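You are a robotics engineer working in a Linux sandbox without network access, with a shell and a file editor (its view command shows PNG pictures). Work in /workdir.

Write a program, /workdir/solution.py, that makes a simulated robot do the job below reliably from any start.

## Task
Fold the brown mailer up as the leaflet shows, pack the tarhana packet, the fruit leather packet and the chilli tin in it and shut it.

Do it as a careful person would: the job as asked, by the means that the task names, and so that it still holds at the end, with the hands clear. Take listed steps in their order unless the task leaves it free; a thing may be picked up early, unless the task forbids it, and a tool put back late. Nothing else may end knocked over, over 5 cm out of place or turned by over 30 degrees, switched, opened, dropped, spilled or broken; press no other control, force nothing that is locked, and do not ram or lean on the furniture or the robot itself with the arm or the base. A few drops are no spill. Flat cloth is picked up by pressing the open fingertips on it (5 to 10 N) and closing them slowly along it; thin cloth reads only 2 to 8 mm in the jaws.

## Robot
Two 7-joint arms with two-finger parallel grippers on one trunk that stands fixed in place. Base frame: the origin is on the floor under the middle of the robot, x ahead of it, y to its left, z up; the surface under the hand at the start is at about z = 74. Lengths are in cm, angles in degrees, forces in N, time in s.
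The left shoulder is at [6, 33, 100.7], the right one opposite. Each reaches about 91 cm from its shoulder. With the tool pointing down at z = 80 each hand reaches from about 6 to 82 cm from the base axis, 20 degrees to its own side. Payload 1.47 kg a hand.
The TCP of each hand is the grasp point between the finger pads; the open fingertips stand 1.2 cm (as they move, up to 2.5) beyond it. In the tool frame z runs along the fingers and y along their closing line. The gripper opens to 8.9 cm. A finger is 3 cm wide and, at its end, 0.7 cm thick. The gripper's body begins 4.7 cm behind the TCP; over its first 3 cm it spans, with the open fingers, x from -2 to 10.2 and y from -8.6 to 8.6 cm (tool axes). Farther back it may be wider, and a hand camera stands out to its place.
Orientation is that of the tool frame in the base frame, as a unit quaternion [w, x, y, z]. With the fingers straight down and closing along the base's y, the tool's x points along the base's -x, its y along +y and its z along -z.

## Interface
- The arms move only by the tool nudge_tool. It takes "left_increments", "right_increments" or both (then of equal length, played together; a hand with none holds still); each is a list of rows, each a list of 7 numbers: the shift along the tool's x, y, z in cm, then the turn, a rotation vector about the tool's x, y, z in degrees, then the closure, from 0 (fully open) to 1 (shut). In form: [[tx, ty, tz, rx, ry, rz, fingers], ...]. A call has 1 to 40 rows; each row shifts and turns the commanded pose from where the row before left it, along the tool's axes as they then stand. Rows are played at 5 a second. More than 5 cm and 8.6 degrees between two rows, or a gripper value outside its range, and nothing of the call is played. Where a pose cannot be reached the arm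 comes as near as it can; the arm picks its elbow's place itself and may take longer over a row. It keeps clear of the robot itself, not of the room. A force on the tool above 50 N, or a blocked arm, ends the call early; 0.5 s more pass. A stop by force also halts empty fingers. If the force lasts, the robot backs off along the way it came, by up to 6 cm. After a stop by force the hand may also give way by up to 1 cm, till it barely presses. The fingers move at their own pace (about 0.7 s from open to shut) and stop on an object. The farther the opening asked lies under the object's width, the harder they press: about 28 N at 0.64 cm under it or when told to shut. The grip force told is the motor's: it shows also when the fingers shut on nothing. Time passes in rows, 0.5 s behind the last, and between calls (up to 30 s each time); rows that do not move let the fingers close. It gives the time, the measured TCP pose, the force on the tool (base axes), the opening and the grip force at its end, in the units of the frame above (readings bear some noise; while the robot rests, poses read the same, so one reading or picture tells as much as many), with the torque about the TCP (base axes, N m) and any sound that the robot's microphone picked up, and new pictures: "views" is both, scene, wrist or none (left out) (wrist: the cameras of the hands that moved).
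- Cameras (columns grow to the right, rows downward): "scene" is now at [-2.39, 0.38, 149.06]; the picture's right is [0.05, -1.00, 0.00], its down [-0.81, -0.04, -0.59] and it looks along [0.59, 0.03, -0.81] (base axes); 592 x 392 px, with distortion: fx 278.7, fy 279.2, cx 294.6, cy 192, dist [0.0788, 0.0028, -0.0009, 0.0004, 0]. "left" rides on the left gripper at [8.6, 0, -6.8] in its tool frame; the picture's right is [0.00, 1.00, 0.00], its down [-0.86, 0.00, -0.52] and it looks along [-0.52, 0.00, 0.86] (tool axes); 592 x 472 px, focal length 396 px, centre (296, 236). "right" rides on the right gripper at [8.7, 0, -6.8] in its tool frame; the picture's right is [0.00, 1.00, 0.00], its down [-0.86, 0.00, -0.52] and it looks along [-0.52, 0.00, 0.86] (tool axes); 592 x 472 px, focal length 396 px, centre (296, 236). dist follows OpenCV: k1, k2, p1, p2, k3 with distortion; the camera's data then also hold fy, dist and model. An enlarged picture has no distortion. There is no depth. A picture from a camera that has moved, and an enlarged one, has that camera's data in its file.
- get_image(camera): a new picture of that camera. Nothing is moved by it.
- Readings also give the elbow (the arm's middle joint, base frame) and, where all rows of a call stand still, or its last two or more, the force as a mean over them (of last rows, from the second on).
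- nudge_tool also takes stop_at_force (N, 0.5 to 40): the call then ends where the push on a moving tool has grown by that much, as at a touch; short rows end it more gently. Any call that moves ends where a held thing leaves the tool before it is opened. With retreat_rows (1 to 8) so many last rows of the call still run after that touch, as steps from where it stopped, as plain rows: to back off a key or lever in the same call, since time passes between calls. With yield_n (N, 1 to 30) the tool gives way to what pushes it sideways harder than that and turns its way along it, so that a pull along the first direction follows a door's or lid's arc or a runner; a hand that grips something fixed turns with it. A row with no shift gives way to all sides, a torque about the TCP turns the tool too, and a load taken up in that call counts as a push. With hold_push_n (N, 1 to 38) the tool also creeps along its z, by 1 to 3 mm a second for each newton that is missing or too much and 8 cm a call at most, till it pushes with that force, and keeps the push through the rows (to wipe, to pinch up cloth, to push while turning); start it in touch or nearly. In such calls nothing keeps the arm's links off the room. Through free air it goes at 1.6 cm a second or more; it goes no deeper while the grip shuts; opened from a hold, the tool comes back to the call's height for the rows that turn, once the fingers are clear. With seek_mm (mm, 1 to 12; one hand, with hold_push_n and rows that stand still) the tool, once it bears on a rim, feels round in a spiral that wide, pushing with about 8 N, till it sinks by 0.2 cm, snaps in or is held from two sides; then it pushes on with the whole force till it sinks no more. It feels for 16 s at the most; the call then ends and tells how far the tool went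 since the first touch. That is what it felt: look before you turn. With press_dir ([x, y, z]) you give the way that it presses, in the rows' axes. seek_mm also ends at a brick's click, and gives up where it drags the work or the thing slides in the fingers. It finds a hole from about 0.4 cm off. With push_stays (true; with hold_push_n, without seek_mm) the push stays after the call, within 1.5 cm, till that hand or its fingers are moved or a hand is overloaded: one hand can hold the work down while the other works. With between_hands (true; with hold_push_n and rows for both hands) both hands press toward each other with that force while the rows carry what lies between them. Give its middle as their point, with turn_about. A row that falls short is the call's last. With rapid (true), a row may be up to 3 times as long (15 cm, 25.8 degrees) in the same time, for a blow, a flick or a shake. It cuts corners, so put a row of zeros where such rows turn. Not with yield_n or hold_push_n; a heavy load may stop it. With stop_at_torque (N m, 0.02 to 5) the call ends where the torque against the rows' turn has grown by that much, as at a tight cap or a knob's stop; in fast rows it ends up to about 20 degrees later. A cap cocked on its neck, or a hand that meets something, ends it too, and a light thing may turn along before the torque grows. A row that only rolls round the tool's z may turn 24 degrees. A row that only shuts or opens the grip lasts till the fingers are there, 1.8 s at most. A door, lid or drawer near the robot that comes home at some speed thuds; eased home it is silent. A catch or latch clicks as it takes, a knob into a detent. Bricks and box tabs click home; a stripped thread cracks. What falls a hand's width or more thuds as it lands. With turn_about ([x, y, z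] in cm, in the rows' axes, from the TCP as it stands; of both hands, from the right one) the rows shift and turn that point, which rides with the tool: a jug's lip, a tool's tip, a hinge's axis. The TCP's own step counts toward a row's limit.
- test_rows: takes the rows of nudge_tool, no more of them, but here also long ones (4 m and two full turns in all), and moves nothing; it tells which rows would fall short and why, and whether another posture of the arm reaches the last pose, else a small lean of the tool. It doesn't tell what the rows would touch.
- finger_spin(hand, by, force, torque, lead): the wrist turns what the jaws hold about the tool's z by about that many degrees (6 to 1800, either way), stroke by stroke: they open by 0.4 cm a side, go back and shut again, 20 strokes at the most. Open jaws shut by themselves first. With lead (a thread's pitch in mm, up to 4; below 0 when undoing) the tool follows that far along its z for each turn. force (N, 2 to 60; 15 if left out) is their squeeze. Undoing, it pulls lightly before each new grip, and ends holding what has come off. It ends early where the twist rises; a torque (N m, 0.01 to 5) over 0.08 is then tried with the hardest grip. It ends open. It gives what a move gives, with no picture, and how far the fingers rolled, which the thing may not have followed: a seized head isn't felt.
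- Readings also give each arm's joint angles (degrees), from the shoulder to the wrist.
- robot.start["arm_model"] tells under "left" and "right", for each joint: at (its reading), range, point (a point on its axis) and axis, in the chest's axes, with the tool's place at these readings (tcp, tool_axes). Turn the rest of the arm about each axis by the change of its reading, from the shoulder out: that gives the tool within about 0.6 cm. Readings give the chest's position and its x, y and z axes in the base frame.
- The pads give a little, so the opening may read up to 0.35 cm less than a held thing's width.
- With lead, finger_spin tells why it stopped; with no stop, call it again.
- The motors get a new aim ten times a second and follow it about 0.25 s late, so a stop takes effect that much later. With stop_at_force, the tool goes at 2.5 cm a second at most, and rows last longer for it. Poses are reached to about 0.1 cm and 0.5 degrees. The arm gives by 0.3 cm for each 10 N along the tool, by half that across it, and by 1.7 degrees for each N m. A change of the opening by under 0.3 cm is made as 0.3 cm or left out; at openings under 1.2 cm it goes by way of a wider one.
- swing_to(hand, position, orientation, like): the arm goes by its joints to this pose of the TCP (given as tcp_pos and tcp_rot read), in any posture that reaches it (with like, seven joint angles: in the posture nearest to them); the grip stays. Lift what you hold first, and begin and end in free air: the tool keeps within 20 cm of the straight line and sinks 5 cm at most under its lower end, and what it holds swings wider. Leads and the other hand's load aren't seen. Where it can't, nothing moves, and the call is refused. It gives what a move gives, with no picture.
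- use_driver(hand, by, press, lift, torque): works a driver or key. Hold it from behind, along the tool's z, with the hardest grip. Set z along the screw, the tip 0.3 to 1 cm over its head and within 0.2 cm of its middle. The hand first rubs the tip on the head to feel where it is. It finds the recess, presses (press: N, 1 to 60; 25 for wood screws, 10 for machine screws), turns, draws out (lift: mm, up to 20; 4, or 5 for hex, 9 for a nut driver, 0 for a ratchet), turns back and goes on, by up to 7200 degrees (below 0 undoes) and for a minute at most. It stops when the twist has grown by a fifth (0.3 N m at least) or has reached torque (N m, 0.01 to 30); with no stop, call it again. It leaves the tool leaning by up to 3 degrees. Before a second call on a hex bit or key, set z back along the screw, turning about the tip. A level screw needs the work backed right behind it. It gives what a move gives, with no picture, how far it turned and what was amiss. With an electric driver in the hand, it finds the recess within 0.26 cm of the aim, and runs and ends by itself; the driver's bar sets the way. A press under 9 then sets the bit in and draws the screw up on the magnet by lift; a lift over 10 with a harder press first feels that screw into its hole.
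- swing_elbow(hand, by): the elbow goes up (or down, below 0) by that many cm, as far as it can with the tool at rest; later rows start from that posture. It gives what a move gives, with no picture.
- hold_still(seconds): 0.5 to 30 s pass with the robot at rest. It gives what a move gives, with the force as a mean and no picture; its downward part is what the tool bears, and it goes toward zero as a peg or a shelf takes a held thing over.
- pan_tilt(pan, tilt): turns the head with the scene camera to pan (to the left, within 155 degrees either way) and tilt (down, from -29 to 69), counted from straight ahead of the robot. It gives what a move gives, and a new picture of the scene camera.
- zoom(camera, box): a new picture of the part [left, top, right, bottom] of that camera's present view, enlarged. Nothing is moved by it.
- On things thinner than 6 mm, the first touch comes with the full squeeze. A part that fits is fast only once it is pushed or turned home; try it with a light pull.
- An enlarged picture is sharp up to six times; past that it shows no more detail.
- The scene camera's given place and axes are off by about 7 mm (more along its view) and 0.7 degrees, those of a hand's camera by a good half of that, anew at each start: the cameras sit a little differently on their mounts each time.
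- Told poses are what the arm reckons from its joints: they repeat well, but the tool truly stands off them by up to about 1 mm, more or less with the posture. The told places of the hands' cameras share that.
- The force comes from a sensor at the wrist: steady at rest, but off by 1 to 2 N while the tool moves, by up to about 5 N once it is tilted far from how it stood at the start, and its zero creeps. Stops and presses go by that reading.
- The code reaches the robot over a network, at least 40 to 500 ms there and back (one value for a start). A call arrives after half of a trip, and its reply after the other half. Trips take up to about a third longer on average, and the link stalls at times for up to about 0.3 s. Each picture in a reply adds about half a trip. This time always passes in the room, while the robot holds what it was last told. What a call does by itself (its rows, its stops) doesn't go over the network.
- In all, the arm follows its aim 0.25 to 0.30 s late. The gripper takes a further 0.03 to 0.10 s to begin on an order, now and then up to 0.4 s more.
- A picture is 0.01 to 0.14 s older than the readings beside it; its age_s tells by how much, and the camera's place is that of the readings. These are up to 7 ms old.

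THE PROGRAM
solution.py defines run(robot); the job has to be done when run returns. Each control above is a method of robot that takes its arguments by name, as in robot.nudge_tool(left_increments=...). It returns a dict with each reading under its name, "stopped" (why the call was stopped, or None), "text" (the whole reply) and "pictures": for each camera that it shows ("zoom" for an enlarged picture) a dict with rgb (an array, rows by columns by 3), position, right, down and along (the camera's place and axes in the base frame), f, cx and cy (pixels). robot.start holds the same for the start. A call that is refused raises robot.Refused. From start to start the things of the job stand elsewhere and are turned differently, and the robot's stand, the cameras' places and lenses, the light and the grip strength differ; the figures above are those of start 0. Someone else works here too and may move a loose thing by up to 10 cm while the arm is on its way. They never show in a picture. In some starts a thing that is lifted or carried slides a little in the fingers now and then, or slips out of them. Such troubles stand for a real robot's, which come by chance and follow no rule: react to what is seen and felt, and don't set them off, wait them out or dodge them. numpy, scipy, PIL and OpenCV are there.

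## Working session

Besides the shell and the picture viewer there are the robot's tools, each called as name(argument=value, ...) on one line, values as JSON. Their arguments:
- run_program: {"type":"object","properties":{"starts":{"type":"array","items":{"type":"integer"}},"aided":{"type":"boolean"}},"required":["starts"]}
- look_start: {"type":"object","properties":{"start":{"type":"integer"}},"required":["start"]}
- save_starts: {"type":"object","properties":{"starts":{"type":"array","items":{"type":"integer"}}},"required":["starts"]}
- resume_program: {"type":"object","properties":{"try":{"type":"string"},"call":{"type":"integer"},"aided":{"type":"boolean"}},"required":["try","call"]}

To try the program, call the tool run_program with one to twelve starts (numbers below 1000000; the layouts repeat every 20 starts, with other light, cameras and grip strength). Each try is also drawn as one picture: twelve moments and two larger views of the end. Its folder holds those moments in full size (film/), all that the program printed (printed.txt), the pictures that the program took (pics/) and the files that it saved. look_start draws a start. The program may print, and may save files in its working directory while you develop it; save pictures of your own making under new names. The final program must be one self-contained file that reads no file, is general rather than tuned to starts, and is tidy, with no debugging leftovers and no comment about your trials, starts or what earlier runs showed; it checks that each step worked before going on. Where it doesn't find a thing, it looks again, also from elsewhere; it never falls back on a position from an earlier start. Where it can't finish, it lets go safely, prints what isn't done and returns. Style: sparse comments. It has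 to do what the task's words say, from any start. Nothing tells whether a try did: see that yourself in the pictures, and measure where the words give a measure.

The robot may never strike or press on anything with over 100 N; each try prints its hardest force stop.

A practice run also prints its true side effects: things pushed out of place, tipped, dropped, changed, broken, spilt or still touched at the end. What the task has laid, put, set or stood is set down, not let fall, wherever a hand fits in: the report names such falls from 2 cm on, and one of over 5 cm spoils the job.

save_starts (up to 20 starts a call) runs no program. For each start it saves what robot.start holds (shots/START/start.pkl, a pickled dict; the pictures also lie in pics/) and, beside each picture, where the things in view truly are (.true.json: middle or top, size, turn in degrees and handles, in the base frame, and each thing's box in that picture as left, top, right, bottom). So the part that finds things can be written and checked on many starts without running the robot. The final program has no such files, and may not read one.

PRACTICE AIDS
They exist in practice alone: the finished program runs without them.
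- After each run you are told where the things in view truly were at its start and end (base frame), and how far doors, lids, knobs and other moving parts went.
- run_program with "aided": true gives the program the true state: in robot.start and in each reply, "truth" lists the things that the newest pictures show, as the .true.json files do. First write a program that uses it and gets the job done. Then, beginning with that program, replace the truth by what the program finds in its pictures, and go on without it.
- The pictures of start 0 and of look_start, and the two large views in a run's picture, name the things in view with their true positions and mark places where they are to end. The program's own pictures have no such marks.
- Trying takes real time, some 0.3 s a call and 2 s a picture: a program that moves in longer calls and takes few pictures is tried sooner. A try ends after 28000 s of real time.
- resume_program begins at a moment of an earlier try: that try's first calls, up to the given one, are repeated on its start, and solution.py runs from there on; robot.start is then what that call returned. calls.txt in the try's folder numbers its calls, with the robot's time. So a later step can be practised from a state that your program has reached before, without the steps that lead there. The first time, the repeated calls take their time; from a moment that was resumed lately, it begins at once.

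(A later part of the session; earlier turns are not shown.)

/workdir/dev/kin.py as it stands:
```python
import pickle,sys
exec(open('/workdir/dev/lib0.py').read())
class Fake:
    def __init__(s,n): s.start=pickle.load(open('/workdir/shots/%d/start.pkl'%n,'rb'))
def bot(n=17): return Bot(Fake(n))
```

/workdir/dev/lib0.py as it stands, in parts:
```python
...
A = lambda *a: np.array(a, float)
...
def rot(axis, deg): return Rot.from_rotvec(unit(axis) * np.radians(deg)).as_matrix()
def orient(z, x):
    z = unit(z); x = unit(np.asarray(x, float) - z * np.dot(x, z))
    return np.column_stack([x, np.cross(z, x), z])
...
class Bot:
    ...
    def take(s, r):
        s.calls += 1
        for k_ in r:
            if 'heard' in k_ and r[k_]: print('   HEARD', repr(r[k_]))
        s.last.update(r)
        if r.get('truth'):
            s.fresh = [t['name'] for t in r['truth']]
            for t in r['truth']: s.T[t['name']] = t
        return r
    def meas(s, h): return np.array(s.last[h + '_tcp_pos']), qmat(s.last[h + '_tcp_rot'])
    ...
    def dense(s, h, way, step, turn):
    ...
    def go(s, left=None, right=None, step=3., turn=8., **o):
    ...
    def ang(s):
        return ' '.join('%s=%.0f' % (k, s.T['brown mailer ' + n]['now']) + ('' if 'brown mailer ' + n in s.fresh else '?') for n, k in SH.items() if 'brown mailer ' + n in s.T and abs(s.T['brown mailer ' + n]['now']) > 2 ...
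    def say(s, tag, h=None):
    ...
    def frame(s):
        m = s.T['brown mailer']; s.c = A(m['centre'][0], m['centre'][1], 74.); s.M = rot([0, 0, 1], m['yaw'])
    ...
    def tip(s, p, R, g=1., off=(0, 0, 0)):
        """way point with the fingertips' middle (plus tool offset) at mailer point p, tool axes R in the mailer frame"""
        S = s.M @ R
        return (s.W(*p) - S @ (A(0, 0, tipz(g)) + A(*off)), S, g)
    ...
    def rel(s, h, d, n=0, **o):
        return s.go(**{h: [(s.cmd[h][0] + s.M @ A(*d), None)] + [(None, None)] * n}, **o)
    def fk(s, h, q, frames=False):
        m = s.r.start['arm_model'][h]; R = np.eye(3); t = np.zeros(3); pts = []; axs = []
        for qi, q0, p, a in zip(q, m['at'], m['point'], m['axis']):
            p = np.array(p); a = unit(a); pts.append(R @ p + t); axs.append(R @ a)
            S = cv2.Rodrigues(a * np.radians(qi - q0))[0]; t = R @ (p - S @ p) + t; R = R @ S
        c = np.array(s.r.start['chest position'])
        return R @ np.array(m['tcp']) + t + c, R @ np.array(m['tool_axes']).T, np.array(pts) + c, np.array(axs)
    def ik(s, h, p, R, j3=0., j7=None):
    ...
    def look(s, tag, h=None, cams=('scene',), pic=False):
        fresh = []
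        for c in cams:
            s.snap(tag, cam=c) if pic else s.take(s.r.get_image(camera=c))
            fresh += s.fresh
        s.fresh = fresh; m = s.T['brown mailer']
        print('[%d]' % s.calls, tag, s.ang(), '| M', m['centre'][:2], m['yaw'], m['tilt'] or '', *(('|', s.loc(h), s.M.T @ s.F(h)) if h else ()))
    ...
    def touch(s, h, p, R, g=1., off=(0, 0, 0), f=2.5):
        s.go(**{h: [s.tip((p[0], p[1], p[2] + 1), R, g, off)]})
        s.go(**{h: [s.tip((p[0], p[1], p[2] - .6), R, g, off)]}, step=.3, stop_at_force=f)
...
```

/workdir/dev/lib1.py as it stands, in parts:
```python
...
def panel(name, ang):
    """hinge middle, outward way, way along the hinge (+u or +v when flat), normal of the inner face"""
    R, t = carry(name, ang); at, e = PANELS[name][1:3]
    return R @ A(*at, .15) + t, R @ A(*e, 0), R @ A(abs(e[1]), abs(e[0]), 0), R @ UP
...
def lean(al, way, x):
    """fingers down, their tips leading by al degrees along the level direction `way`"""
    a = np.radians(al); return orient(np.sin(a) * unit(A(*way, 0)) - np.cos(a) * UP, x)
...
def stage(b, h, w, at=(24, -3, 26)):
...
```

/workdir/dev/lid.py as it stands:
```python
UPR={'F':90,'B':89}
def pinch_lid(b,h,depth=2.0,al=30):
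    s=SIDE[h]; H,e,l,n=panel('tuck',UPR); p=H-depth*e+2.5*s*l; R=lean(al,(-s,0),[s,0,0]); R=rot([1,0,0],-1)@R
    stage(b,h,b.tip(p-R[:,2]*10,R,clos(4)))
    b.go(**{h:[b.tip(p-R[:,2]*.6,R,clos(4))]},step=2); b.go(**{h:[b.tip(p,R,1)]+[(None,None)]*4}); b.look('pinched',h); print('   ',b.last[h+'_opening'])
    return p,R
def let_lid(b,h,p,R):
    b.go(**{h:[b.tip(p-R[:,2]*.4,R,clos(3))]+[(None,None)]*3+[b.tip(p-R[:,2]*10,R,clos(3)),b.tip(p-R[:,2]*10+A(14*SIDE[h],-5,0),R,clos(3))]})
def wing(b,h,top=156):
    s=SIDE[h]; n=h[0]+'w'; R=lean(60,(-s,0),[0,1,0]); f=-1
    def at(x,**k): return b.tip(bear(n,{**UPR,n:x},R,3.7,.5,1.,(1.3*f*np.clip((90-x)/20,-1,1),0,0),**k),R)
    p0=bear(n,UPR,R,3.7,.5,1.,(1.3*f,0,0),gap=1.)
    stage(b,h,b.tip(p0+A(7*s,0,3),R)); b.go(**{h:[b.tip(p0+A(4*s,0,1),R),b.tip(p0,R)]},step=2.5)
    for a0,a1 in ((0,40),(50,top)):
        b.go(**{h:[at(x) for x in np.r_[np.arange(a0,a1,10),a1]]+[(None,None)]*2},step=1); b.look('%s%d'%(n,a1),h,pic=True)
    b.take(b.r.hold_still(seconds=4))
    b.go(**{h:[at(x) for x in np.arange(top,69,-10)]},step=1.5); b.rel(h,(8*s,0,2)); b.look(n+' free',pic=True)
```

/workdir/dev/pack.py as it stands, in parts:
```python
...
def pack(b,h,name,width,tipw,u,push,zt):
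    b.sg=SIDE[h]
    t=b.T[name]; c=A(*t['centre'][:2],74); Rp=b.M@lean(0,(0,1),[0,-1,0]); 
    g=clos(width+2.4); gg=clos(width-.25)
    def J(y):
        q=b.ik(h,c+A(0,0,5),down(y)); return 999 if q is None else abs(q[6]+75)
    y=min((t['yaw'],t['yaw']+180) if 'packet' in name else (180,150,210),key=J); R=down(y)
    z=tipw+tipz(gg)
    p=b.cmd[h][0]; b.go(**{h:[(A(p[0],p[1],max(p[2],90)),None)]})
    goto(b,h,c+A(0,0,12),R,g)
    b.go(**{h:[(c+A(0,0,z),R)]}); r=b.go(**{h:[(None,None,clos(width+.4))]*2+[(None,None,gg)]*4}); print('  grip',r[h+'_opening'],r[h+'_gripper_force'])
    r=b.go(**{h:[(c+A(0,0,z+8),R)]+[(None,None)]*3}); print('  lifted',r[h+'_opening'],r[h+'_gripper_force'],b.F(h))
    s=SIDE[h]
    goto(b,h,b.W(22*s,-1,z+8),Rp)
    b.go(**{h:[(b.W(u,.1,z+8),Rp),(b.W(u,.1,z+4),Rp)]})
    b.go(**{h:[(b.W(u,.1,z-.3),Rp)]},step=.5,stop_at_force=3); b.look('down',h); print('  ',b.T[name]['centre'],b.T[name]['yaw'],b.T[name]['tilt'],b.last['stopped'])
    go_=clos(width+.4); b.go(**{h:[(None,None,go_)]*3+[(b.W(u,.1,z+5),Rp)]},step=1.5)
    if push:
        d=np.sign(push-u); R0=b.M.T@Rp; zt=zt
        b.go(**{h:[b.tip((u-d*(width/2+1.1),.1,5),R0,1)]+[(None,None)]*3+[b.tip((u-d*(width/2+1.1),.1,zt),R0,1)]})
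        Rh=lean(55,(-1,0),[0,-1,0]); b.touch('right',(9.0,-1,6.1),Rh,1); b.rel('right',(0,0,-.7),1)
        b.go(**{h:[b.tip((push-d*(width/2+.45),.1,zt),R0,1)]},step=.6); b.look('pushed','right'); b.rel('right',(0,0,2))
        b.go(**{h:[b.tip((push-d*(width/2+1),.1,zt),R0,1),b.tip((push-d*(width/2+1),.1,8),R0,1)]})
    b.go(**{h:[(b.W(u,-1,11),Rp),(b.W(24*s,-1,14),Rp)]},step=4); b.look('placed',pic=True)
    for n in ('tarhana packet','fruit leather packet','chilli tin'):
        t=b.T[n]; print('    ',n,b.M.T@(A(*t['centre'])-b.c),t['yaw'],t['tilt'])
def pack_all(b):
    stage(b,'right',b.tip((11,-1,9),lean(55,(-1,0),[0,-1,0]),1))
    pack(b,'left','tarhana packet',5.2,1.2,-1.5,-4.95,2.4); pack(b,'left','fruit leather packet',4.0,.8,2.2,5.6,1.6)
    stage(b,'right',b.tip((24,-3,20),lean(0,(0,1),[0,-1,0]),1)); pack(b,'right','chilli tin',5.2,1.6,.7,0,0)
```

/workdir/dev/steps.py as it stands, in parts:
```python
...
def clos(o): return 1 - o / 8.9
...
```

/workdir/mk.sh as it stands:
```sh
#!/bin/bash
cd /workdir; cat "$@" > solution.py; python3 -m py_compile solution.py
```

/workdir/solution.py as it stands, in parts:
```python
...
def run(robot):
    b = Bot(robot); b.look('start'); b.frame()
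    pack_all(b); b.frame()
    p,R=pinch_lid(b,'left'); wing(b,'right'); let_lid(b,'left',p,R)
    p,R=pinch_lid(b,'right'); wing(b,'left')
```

```bash
cd /workdir && python - <<'E'
s=open('dev/pack.py').read()
s=s.replace("Rh=lean(55,(-1,0),[0,-1,0]); b.touch('right',(9.0,-1,6.1),Rh,1); b.rel('right',(0,0,-.7),1)","press_wall(b,'right',-1,.5)")
s=s.replace("stage(b,'right',b.tip((11,-1,9),lean(55,(-1,0),[0,-1,0]),1))","stage(b,'right',b.tip((11,-1,9),lean(70,(-1,0),[0,-1,0]),1))")
s=s.replace("def pack_all","""def press_wall(b,h,v,d):
    s=SIDE[h]; Rh=lean(70,(-s,0),[0,-1,0]); b.touch(h,(8.65*s,v,6.2),Rh,1); b.rel(h,(0,0,-d),1)
def pack_all""")
open('dev/pack.py','w').write(s)
s=open('dev/lid.py').read()
s=s.replace("depth=2.0,al=30","depth=1.0,al=25").replace("top=156","top=157")
s+='''def flap(b,p,R):
    h='right'
    b.go(right=[b.tip(p+A(0,0,.4),R,clos(2))]+[(None,None)]*3)
    stage(b,'left',b.tip((-11,3,9),lean(70,(1,0),[0,-1,0]),1)); press_wall(b,'left',3,.7); b.look('held','left')
    def at(a,f,r=1.6,g=1):
        H,e,l,n=panel('tuck',{**UPR,'lid':a,'tuck':f}); return b.tip(H+r*e+1.5*l,orient(-e-.58*l,l),g)
    b.go(right=[at(0,0,2.2,clos(2)),at(0,0)]+[(None,None)]*4)
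    for W in (range(0,51,5),range(55,111,5)):
        b.go(right=[at(-f/11,f) for f in W]+[(None,None)]*2,step=1.5); b.look('flap',h,pic=True); print(b.last['right_joint angles'],b.meas(h)[0]-b.cmd[h][0])
    b.take(b.r.hold_still(seconds=3))
    b.go(right=[at(0,f) for f in range(100,59,-10)]+[at(0,60,2.2,clos(4))]+[(None,None)]*3+[at(0,60,7,clos(4))]); b.look('flap free',h,pic=True)
def straddle(b,a,f,pitch,r=3.4,o=None,sl=None):
    ang={**UPR,'lid':a,'tuck':f}; H,e,l,n=panel('lid',ang); R=rot([1,0,0],pitch)@lean(0,(0,1),[1,0,0]); y=R[:,1]*np.sign(R[1,1])
    if o is None:
        Hf,ef,_,nf=panel('tuck',ang); q=Hf+r*ef-.15*nf; o=((q-H)@n+.15)/-(y@n); c=q+y*o/2
    else: c=H+sl*e-.15*n-y*o/2
    return b.tip(c+A(1,0,0),R,clos(min(o,8.9)))
def shut(b):
    h='right'; w=straddle(b,0,0,0,o=8.8,sl=9)
    b.go(right=[(w[0]+A(0,0,9)+b.M@A(0,1,0),w[1],w[2])]); b.go(right=[(w[0]+b.M@A(0,1,0),w[1],w[2])]); b.look('straddle',h,pic=True)
    for W in (range(0,31,5),range(35,61,5)):
        b.go(right=[straddle(b,a,0,a/3,o=8.8,sl=np.interp(a,[30,60],[9,7.5])) for a in W]+[(None,None)]*2,step=1); b.look('lid',h,pic=True)
    for W in (((61,65),(61,75),(61,85)),((62,95),(63,104),(64,108)),((67,107),(70,105),(72,104))):
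        b.go(right=[straddle(b,a,f,15) for a,f in W]+[(None,None)]*2,step=.5); b.look('tuck',h,('scene','right'),pic=True); print('   ',b.last[h+'_opening'],b.last[h+'_gripper_force'])
    b.go(right=[straddle(b,72,0,5,o=8,sl=8.5)]+[straddle(b,a,0,0,o=8,sl=9) for a in (76,80,84,88)],step=.7); b.look('down',h)
    b.go(right=[straddle(b,96,0,0,o=8,sl=9)],step=.2,stop_at_force=12); b.look('home',h)
    b.rel(h,(0,0,8)); b.rel('left',(-4,0,5)); b.look('free',pic=True); b.take(b.r.hold_still(seconds=20)); b.look('20s',None,('scene','right'))
'''
open('dev/lid.py','w').write(s)
E
cat > dev/e9.py <<'E'
def run(robot):
    b = Bot(robot); b.look('start'); b.frame()
    pack_all(b); b.frame()
    p,R=pinch_lid(b,'left'); wing(b,'right'); let_lid(b,'left',p,R)
    p,R=pinch_lid(b,'right'); wing(b,'left'); b.frame(); flap(b,p,R); shut(b)
E
python - <<'E'
s=open('/workdir/dev/lib0.py').read()
s=s.replace("if 'brown mailer ' + n in s.T and abs(s.T['brown mailer ' + n]['now']) > 2.5)","if 'brown mailer ' + n in s.T and abs(s.T['brown mailer ' + n]['now']) > 2.5 and k not in getattr(s, 'hide', ()))")
open('/workdir/dev/lib0.py','w').write(s)
E
sed -i "s/b = Bot(robot); b.look/b = Bot(robot); b.hide='F B lfe rfe lbe rbe lo lt li ro rt ri'.split(); b.look/" dev/e9.py
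./mk.sh dev/lib0.py dev/lib1.py dev/steps.py dev/pack.py dev/lid.py dev/e9.py
```

```text
(no output)
```

resume_program(try="035_start17", call=248, aided=true)

```text
start 17: the program ran to its end; ended at 698 s after 138 calls; force stops 0; side effects: none; picture: runs/039_start17/film.png
truly, at the start (base frame, cm): brown mailer middle [48.2, -0.2, 74.1], turned -83.0 degrees; tarhana packet middle [72.9, 29.4, 75.4], turned 54.0 degrees; brown mailer inside top [48.6, -0.2, 74.3], turned -83.0 degrees; fruit leather packet middle [57.0, 27.2, 75.0], turned -46.0 degrees; chilli tin middle [43.9, -41.4, 75.5], turned -164.0 degrees; brown mailer right front ear middle [41.0, -12.9, 74.1], turned to -0.0 degrees (shut 90.0, open 0.0); brown mailer right inner wall middle [50.5, -18.3, 74.1], turned to 0.0 degrees (shut 90.0, open 0.0); brown mailer right wall top middle [50.1, -15.3, 74.1], turned to 0.0 degrees (shut 90.0, open 0.0); brown mailer right outer wall middle [49.7, -12.2, 74.1], turned to 0.0 degrees (shut 90.0, open 0.0); brown mailer left inner wall middle [45.9, 17.9, 74.1], turned to 0.0 degrees (shut 90.0, open 0.0); brown mailer left wall top middle [46.3, 14.9, 74.1], turned to 0.0 degrees (shut 90.0, open 0.0); brown mailer left outer wall middle [46.7, 11.8, 74.1], turned to 0.0 degrees (shut 90.0, open 0.0); brown mailer left front ear middle [38.0, 10.3, 74.1], turned to -0.0 degrees (shut 90.0, open 0.0); brown mailer front wall middle [39.4, -1.3, 74.1], turned to 0.0 degrees (shut 90.0, open 0.0); brown mailer left back ear middle [55.5, 12.5, 74.1], turned to 0.0 degrees (shut 90.0, open 0.0); brown mailer right back ear middle [58.4, -10.7, 74.1], turned to 0.0 degrees (shut 90.0, open 0.0)
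truly, at the end (base frame, cm): brown mailer middle [44.7, -0.4, 74.1], turned -87.0 degrees; tarhana packet middle [44.6, 5.2, 75.7], turned 3.0 degrees; brown mailer inside top [45.1, -0.4, 74.3], turned -87.0 degrees; fruit leather packet middle [45.0, -6.3, 75.3], turned -178.0 degrees; chilli tin middle [44.9, -1.1, 75.8], turned -132.0 degrees; brown mailer tuck flap middle [42.3, -0.5, 90.5], turned to 47.4 degrees (shut 90.0, open 0.0); brown mailer left lid wing middle [45.5, 7.7, 83.9], turned to 93.6 degrees (shut 90.0, open 0.0); brown mailer left wall top middle [44.3, 8.6, 79.7], turned to 88.1 degrees (shut 90.0, open 0.0); brown mailer left outer wall middle [44.3, 8.9, 76.9], turned to 89.5 degrees (shut 90.0, open 0.0); brown mailer left inner wall middle [44.3, 8.2, 77.0], turned to 91.2 degrees (shut 90.0, open 0.0); brown mailer left front ear middle [40.9, 8.4, 76.8], turned to 89.5 degrees (shut 90.0, open 0.0); brown mailer lid middle [47.7, -0.3, 84.8], turned to 29.4 degrees (shut 90.0, open 0.0); brown mailer right lid wing middle [46.3, -8.5, 83.9], turned to 90.7 degrees (shut 90.0, open 0.0); brown mailer back wall middle [50.8, -0.2, 76.9], turned to 91.0 degrees (shut 90.0, open 0.0); brown mailer front wall middle [38.5, -0.7, 76.9], turned to 89.5 degrees (shut 90.0, open 0.0); brown mailer right wall top middle [45.1, -9.4, 79.6], turned to 91.2 degrees (shut 90.0, open 0.0)
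truly, parts that move: brown mailer right front ear turns from 90 (shut) to 0 (open) degrees: -0 at the start, -0 to -0 on the way, -0 at the end; brown mailer right inner wall turns from 90 (shut) to 0 (open) degrees: 0 at the start, 0 to 88.1 on the way, 88.1 at the end; brown mailer right wall top turns from 90 (shut) to 0 (open) degrees: 0 at the start, 0 to 91.2 on the way, 91.2 at the end; brown mailer right outer wall turns from 90 (shut) to 0 (open) degrees: 0 at the start, 0 to 90.4 on the way, 89.5 at the end; brown mailer left inner wall turns from 90 (shut) to 0 (open) degrees: 0 at the start, 0 to 91.3 on the way, 91.2 at the end; brown mailer left wall top turns from 90 (shut) to 0 (open) degrees: 0 at the start, 0 to 88.1 on the way, 88.1 at the end; brown mailer left outer wall turns from 90 (shut) to 0 (open) degrees: 0 at the start, 0 to 90.5 on the way, 89.5 at the end; brown mailer left front ear turns from 90 (shut) to 0 (open) degrees: -0 at the start, -0 to 90.1 on the way, 89.5 at the end
4, 62.4, -167.0] [-0.05 -0.01  0.04]
  grip 5.07 27.1
  lifted 5.07 27.1 [ 1.1 -0.8  0.4]
[56] down  | M [44.7, -0.3] -89.0  | [0.67 0.07 2.33] [1.01 0.78 0.6 ]
   [44.9, -0.9, 76.2] -133.0 0 None
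[59] placed  | M [44.7, -0.3] -89.0 
     tarhana packet [-5.7  0.1  1.7] 1.0 0
     fruit leather packet [ 5.8 -0.   1.3] -179.0 0
     chilli tin [0.7  0.19 1.8 ] -133.0 0
[65] pinched  | M [44.7, -0.3] -89.0  | [-2.72  6.63 16.91] [-2.51 -0.46  4.5 ]
    0.31
[71] rw40 rw=34 | M [44.6, -0.3] -90.0  | [11.48  5.7  12.21] [1.96 3.37 1.2 ]
[73] rw157 rw=156 | M [44.6, -0.3] -89.0  | [ 4.92  3.21 12.2 ] [ 1.39 -0.72  1.3 ]
[77] rw free rw=91 | M [44.6, -0.3] -89.0 
[84] pinched rw=91 | M [44.6, -0.3] -89.0  | [ 2.43  6.34 16.88] [0.12 1.   3.8 ]
    0.31
[90] lw40 lw=27 rw=91 | M [44.4, -0.5] -88.0  | [-11.67   5.7   12.15] [-2.66  2.45  0.6 ]
[92] lw157 lw=159 rw=91 | M [44.5, -0.5] -88.0  | [-5.06  3.28 12.12] [-2.22 -0.86  0.  ]
[96] lw free lw=94 rw=91 | M [44.5, -0.5] -88.0 
[104] held lw=94 rw=91 | M [44.5, -0.5] -88.0  | [-8.52  2.94  6.25] [-2.43 -3.72 14.3 ]
[107] flap lid=-4 tuck=50 lw=94 rw=91 | M [44.7, -0.5] -88.0  | [ 1.44  6.22 19.14] [ 2.45 -1.39  7.4 ]
[17.4, -0.9, 22.0, 130.9, 134.4, 3.7, -18.6] [-0.06  0.03  0.43]
[109] flap lid=-6 tuck=85 lw=94 rw=91 | M [44.8, -0.5] -87.0  | [ 1.38  6.45 18.02] [-0.32 -0.49  7.1 ]
[-47.8, -82.7, 96.7, 149.1, 175.0, 49.6, 4.1] [-0.45  0.07  1.69]
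[112] flap free tuck=38 lw=94 rw=91 | M [44.7, -0.6] -88.0  | [ 1.49  2.   24.09] [0.22 0.69 0.9 ]
[115] straddle tuck=38 lw=94 rw=91 | M [44.7, -0.6] -88.0  | [ 0.97  1.97 17.02] [1.04 1.16 0.8 ]
[117] lid lid=26 tuck=39 lw=94 rw=91 | M [44.7, -0.6] -88.0  | [ 1.   -3.81 17.55] [1.47 2.05 2.4 ]
[119] lid lid=47 tuck=39 lw=94 rw=91 | M [44.7, -0.6] -88.0  | [ 0.95 -7.38 13.94] [1.22 0.56 2.6 ]
[122] tuck lid=36 tuck=63 lw=94 rw=91 | M [44.7, -0.6] -88.0  | [ 0.98 -6.41 15.05] [-0.11 -0.2   2.4 ]
    4.84 0.1
[125] tuck lid=39 tuck=67 lw=94 rw=91 | M [44.7, -0.6] -88.0  | [ 0.97 -5.78 13.62] [ 0.48 -0.62  4.1 ]
    5.29 0.1
[128] tuck lid=43 tuck=70 lw=94 rw=91 | M [44.7, -0.6] -88.0  | [ 0.98 -6.22 12.26] [ 0.36 -1.01  3.9 ]
    6.47 0.1
[130] down lid=52 tuck=57 lw=94 rw=91 | M [44.7, -0.6] -88.0  | [  0.96 -10.41  13.17] [-0.02 -0.7   2.8 ]
[132] home lid=58 tuck=57 lw=94 rw=91 | M [44.7, -0.6] -88.0  | [  0.97 -10.89  11.98] [ 1.1  -0.04  3.1 ]
[135] free lid=29 tuck=47 lw=94 rw=91 | M [44.7, -0.4] -87.0 
[138] 20s lid=29 tuck=47 lw=94 rw=91 | M [44.7, -0.4] -87.0
```

```bash
cd /workdir
cat >> dev/kin.py <<'E'
exec(open('/workdir/dev/lib1.py').read())
def track(b,h,W,j3=0.,j7=None):
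    """follow way points with j3 fixed; returns joint table or None"""
    m=b.r.start['arm_model'][h]; q=b.ik(h,W[0][0],W[0][1],j3,j7); out=[]
    if q is None: return None
    b.cmd[h]=W[0][:2]
    for p,R,g in [W[0]]+b.dense(h,W,2,4):
        for it in range(30):
            t,S,P,X=b.fk(h,q); e=np.r_[(p-t)/20,Rot.from_matrix(R@S.T).as_rotvec()]
            if np.abs(e).max()<1e-3: break
            J=np.vstack([np.cross(X,t-P).T/20,X.T]); J[:,2]=0
            d=J.T@np.linalg.solve(J@J.T+1e-4*np.eye(6),e); q=q+np.degrees(d)*min(1,.3/(np.abs(d).max()+1e-9))
        else: return None
        out.append(q)
    return np.array(out)
def rep(Q): return 'unreachable' if Q is None else 'J1 %4.0f %4.0f J4 %4.0f %4.0f J5 %4.0f %4.0f J6 %4.0f %4.0f J7 %4.0f %4.0f'%tuple(x for k in (0,3,4,5,6) for x in (Q[:,k].min(),Q[:,k].max()))
def place(b,x,y=0,yaw=-90): b.c=A(x,y,74); b.M=rot([0,0,1],yaw)
E
python - <<'E'
exec(open('/workdir/dev/kin.py').read())
b=bot(17); print(b.r.start['arm_model']['right']['range'])
UPR={'F':90,'B':89}
for al,cam in ((0,-1),(-15,-1),(40,1),(50,1)):
  for back in (25,45):
    for x in (44,55.5):
        place(b,x)
        def at(a,f):
            H,e,l,n=panel('tuck',{**UPR,'lid':a,'tuck':f}); return b.tip(H+1.6*e,orient(-e-np.tan(np.radians(al))*l,cam*l),1)
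        print(al,cam,back,x,rep(track(b,'right',[at(-back*f/110,f) for f in range(0,111,10)]+[at(-back*(1-k),110-back*k) for k in (.5,1)])))
E
```

```text
[[-175.0, 175.0], [-116.0, 118.0], [-175.0, 175.0], [-3.0, 181.0], [-175.0, 175.0], [-95.0, 178.0], [-175.0, 175.0]]
0 -1 25 44 J1   36   61 J4   97  140 J5 -120    1 J6   30   72 J7  -54   66
0 -1 25 55.5 J1   30   46 J4   63  125 J5 -130    1 J6   26   79 J7  -60   64
0 -1 45 44 J1   36   53 J4   97  137 J5 -110    1 J6   28   67 J7  -54   49
0 -1 45 55.5 J1   30   40 J4   63  120 J5 -112    1 J6   24   79 J7  -60   42
-15 -1 25 44 J1   41   65 J4   82  128 J5 -100  -11 J6   52   82 J7  -46   57
-15 -1 25 55.5 J1   36   52 J4   28  115 J5 -109  -12 J6   47  102 J7  -56   54
-15 -1 45 44 J1   41   60 J4   82  127 J5  -90  -11 J6   50   82 J7  -46   37
-15 -1 45 55.5 J1   36   47 J4   28  112 J5  -92  -12 J6   46  102 J7  -56   30
40 1 25 44 J1   24   36 J4  120  153 J5   52  175 J6   15   62 J7  -84   80
40 1 25 55.5 J1   18   28 J4   93  133 J5   47  164 J6   19   57 J7  -78   84
40 1 45 44 J1   24   36 J4  120  144 J5   52  167 J6   17   49 J7  -64   80
40 1 45 55.5 J1   18   28 J4   93  124 J5   47  151 J6   20   57 J7  -52   84
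50 1 25 44 J1   20   29 J4  122  152 J5   66  156 J6   31   65 J7  -76   67
50 1 25 55.5 J1   16   23 J4   96  131 J5   60  146 J6   34   60 J7  -69   73
50 1 45 44 J1   20   30 J4  122  146 J5   66  146 J6   32   52 J7  -50   67
50 1 45 55.5 J1   16   23 J4   96  126 J5   60  134 J6   35   59 J7  -41   73
```

```bash
cd /workdir && python - <<'E'
s=open('dev/lib0.py').read()
s=s.replace("        s.last.update(r)\n","""        for k_ in r:
            if k_ not in s.last and 'mean' not in k_ and 'allow' not in k_ and k_ != 'heard': print('   NEWKEY', k_, str(r[k_])[:200])
        for l_ in r.get('text', '').split('\\n'):
            if l_ and l_.split(':')[0] not in r and not l_.startswith(('truth', 'pic')): print('   LINE', l_[:240])
        s.last.update(r)
""")
open('dev/lib0.py','w').write(s)
s=open('dev/lid.py').read()
s=s.replace("R=lean(al,(-s,0),[s,0,0])","R=lean(al,(-s,0),[-s,0,0])")
s=s.replace("H+r*e+1.5*l,orient(-e-.58*l,l),g)","H+r*e+1.*l,orient(-e,-l),g)")
s=s.replace("at(-f/11,f)","at(-f*.4,f)").replace("[at(0,f) for f in range(100,59,-10)]+[at(0,60,2.2,clos(4))]+[(None,None)]*3+[at(0,60,7,clos(4))]","[at(-44+k,110-k) for k in range(4,45,5)]+[at(0,66,2.2,clos(4))]+[(None,None)]*3+[at(0,66,7,clos(4))]")
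s=s.replace("lean(0,(0,1),[1,0,0])","lean(0,(0,1),[-1,0,0])")
s=s.replace("b.go(right=[(w[0]+A(0,0,9)+b.M@A(0,1,0),w[1],w[2])])","b.go(right=[(w[0]+A(0,0,11)+b.M@A(0,-4,0),w[1],w[2]),(w[0]+A(0,0,9)+b.M@A(0,1,0),w[1],w[2])])")
open('dev/lid.py','w').write(s)
E
cat > dev/e9.py <<'E'
def run(robot):
    b = Bot(robot); b.hide='F B lfe rfe lbe rbe lo lt li ro rt ri'.split(); b.look('start'); b.frame()
    p,R=pinch_lid(b,'left'); wing(b,'right'); let_lid(b,'left',p,R)
    p,R=pinch_lid(b,'right'); wing(b,'left'); b.frame(); flap(b,p,R); shut(b)
E
./mk.sh dev/lib0.py dev/lib1.py dev/steps.py dev/pack.py dev/lid.py dev/e9.py; head -22 runs/039_start17/printed.txt
```

```text
[1] start  | M [44.7, -0.3] -89.0 
  grip 5.15 4.8
  lifted 5.15 5.1 [ 0.3  0.3 -1. ]
[13] down  | M [44.7, -0.3] -89.0  | [-1.49  0.19  1.61] [ 0.31  0.39 -1.  ]
   [44.8, 1.2, 75.9] 1.0 0 None
[20] pushed  | M [44.7, -0.3] -89.0  | [ 8.58 -1.09  6.24] [ 1.27 -1.82 11.3 ]
[24] placed  | M [44.7, -0.3] -89.0 
     tarhana packet [-5.3   0.09  1.7 ] 1.0 0
     fruit leather packet [-27.28  12.78   1.  ] -46.0 0
     chilli tin [41.08 -1.52  1.5 ] -164.0 0
  grip 3.95 6.2
  lifted 3.95 6.5 [ 0.5  0.7 -0.9]
[33] down  | M [44.7, -0.3] -89.0  | [2.14 0.07 1.6 ] [-0.49  0.31  0.  ]
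   [44.7, -2.5, 75.8] -179.0 1 None
[40] pushed  | M [44.7, -0.3] -89.0  | [ 8.71 -1.01  6.24] [ 0.97 -1.52 11.6 ]
[44] placed  | M [44.7, -0.3] -89.0 
     tarhana packet [-5.3   0.09  1.7 ] 1.0 0
     fruit leather packet [ 5.9 -0.   1.3] -179.0 0
     chilli tin [41.08 -1.52  1.5 ] -164.0 0
stage right [  13.48  -18.63    0.    136.29    0.01   62.34 -167.52] [14.6, -18.8, -1.1, 136.4, -0.4, 62.4, -167.0] [-0.05 -0.01  0.04]
  grip 5.07 27.1
  lifted 5.07 27.1 [ 1.1 -0.8  0.4]
```

resume_program(try="039_start17", call=307, aided=true)

```text
start 17: the program ran to its end; ended at 691 s after 80 calls; force stops 0; side effects: none; picture: runs/040_start17/film.png
truly, at the start (base frame, cm): brown mailer middle [48.2, -0.2, 74.1], turned -83.0 degrees; tarhana packet middle [72.9, 29.4, 75.4], turned 54.0 degrees; brown mailer inside top [48.6, -0.2, 74.3], turned -83.0 degrees; fruit leather packet middle [57.0, 27.2, 75.0], turned -46.0 degrees; chilli tin middle [43.9, -41.4, 75.5], turned -164.0 degrees; brown mailer right front ear middle [41.0, -12.9, 74.1], turned to -0.0 degrees (shut 90.0, open 0.0); brown mailer right inner wall middle [50.5, -18.3, 74.1], turned to 0.0 degrees (shut 90.0, open 0.0); brown mailer right wall top middle [50.1, -15.3, 74.1], turned to 0.0 degrees (shut 90.0, open 0.0); brown mailer right outer wall middle [49.7, -12.2, 74.1], turned to 0.0 degrees (shut 90.0, open 0.0); brown mailer left inner wall middle [45.9, 17.9, 74.1], turned to 0.0 degrees (shut 90.0, open 0.0); brown mailer left wall top middle [46.3, 14.9, 74.1], turned to 0.0 degrees (shut 90.0, open 0.0); brown mailer left outer wall middle [46.7, 11.8, 74.1], turned to 0.0 degrees (shut 90.0, open 0.0); brown mailer left front ear middle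 [38.0, 10.3, 74.1], turned to -0.0 degrees (shut 90.0, open 0.0); brown mailer front wall middle [39.4, -1.3, 74.1], turned to 0.0 degrees (shut 90.0, open 0.0); brown mailer left back ear middle [55.5, 12.5, 74.1], turned to 0.0 degrees (shut 90.0, open 0.0); brown mailer right back ear middle [58.4, -10.7, 74.1], turned to 0.0 degrees (shut 90.0, open 0.0)
truly, at the end (base frame, cm): brown mailer middle [44.4, -0.1, 74.1], turned -89.0 degrees; tarhana packet middle [44.5, 5.6, 75.7], turned 1.0 degrees; brown mailer inside top [44.8, -0.1, 74.3], turned -89.0 degrees; fruit leather packet middle [44.5, -5.9, 75.3], turned -179.0 degrees; chilli tin middle [44.6, -0.8, 75.8], turned -134.0 degrees; brown mailer left lid wing middle [50.1, 8.1, 86.1], turned to 92.8 degrees (shut 90.0, open 0.0); brown mailer left wall top middle [44.3, 8.9, 79.7], turned to 88.1 degrees (shut 90.0, open 0.0); brown mailer left outer wall middle [44.3, 9.3, 76.9], turned to 89.5 degrees (shut 90.0, open 0.0); brown mailer left inner wall middle [44.3, 8.6, 77.0], turned to 91.2 degrees (shut 90.0, open 0.0); brown mailer front wall middle [38.3, -0.2, 76.9], turned to 89.5 degrees (shut 90.0, open 0.0); brown mailer left front ear middle [40.9, 8.9, 76.8], turned to 89.5 degrees (shut 90.0, open 0.0); brown mailer right wall top middle [44.6, -9.1, 79.6], turned to 91.2 degrees (shut 90.0, open 0.0); brown mailer right lid wing middle [50.3, -8.1, 86.1], turned to 91.4 degrees (shut 90.0, open 0.0); brown mailer tuck flap middle [51.7, 0.0, 92.4], turned to 73.8 degrees (shut 90.0, open 0.0); brown mailer right front ear middle [41.1, -9.1, 76.8], turned to 89.5 degrees (shut 90.0, open 0.0); brown mailer lid middle [52.1, 0.0, 85.4], turned to -15.9 degrees (shut 90.0, open 0.0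)
truly, parts that move: brown mailer right front ear turns from 90 (shut) to 0 (open) degrees: -0 at the start, -0 to 89.5 on the way, 89.5 at the end; brown mailer right inner wall turns from 90 (shut) to 0 (open) degrees: 0 at the start, 0 to 88.1 on the way, 88.1 at the end; brown mailer right wall top turns from 90 (shut) to 0 (open) degrees: 0 at the start, 0 to 91.2 on the way, 91.2 at the end; brown mailer right outer wall turns from 90 (shut) to 0 (open) degrees: 0 at the start, 0 to 90.4 on the way, 89.5 at the end; brown mailer left inner wall turns from 90 (shut) to 0 (open) degrees: 0 at the start, 0 to 91.3 on the way, 91.2 at the end; brown mailer left wall top turns from 90 (shut) to 0 (open) degrees: 0 at the start, 0 to 88.1 on the way, 88.1 at the end; brown mailer left outer wall turns from 90 (shut) to 0 (open) degrees: 0 at the start, 0 to 90.5 on the way, 89.5 at the end; brown mailer left front ear turns from 90 (shut) to 0 (open) degrees: -0 at the start, -0 to 90.1 on the way, 89.5 at the end
[1] start  | M [44.7, -0.3] -89.0 
[7] pinched  | M [44.7, -0.2] -89.0  | [-2.54  6.44 16.66] [0.3  0.09 3.6 ]
    0.31
[13] rw40 rw=30 | M [44.5, -0.1] -90.0  | [11.48  5.77 12.12] [3.45 2.84 1.3 ]
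[15] rw157 rw=157 | M [44.6, -0.2] -89.0  | [ 4.91  3.21 12.13] [ 1.39 -0.62  1.  ]
[19] rw free rw=92 | M [44.6, -0.2] -89.0 
[26] pinched rw=91 | M [44.6, -0.3] -89.0  | [ 2.51  6.48 16.83] [1.81 0.37 3.8 ]
    0.31
[32] lw40 lw=31 rw=91 | M [44.5, -0.4] -88.0  | [-11.57   5.65  12.23] [-2.55  2.94 -0.3 ]
[34] lw157 lw=158 rw=91 | M [44.6, -0.4] -89.0  | [-4.98  3.26 12.17] [-2.   -0.27  0.2 ]
[38] lw free lw=93 rw=91 | M [44.6, -0.4] -89.0 
   NEWKEY stopped in row 5 (left hand) the force on the tool changed by as much as was asked; the commanded pose now lies on the row's line, as far along as the tool got
[46] held lw=93 rw=91 | M [44.6, -0.3] -89.0  | [-8.52  2.93  6.21] [-2.26 -3.46 14.8 ]
[49] flap lid=-17 tuck=50 lw=93 rw=91 | M [44.6, -0.3] -89.0  | [ 0.9   9.78 18.82] [ 1.79 -0.83  6.8 ]
[28.7, 6.8, 9.2, 120.3, -33.5, 33.2, -28.4] [0.02 0.08 0.6 ]
[51] flap lid=-40 tuck=110 lw=93 rw=91 | M [44.6, -0.4] -89.0  | [ 0.85 13.19 15.04] [-0.52 -1.29  3.7 ]
[38.5, 14.7, 3.2, 126.5, -115.3, 40.5, 50.9] [-0.07  0.13  0.26]
[54] flap free lid=-16 tuck=63 lw=93 rw=91 | M [44.5, -0.3] -90.0  | [ 1.    0.09 20.58] [0.71 0.59 0.8 ]
[57] straddle lid=-24 tuck=141 lw=93 rw=91 | M [44.5, -0.3] -90.0  | [ 0.92  3.29 14.92] [0.72 0.99 5.2 ]
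[59] lid lid=-16 tuck=74 lw=93 rw=91 | M [44.5, -0.3] -90.0  | [ 1.   -2.3  12.89] [1.02 1.08 0.4 ]
[61] lid lid=-16 tuck=74? lw=93 rw=91 | M [44.5, -0.3] -90.0  | [ 0.89 -4.25  8.18] [0.42 0.99 0.8 ]
[64] tuck lid=-16 tuck=74? lw=93 rw=91 | M [44.5, -0.3] -90.0  | [ 0.97 -3.81  9.6 ] [0.82 1.19 1.1 ]
    4.84 0.1
[67] tuck lid=-16 tuck=74? lw=93 rw=91 | M [44.5, -0.3] -90.0  | [ 0.93 -2.64  8.47] [0.61 0.59 0.9 ]
    5.15 0.1
[70] tuck lid=-16 tuck=74? lw=93 rw=91? | M [44.5, -0.3] -90.0  | [ 0.92 -2.46  7.02] [0.92 0.98 1.  ]
    6.24 0.1
[72] down lid=-16? tuck=74? lw=93 rw=91? | M [44.5, -0.3] -90.0  | [ 0.9  -6.73  6.31] [0.61 0.79 0.5 ]
[74] home lid=-16? tuck=74? lw=93 rw=91? | M [44.5, -0.3] -90.0  | [ 0.91 -6.75  5.05] [0.62 1.09 1.  ]
[77] free lid=-16 tuck=74 lw=93 rw=91? | M [44.4, -0.1] -89.0 
[80] 20s lid=-16 tuck=74 lw=93 rw=91 | M [44.4, -0.1] -89.0
```

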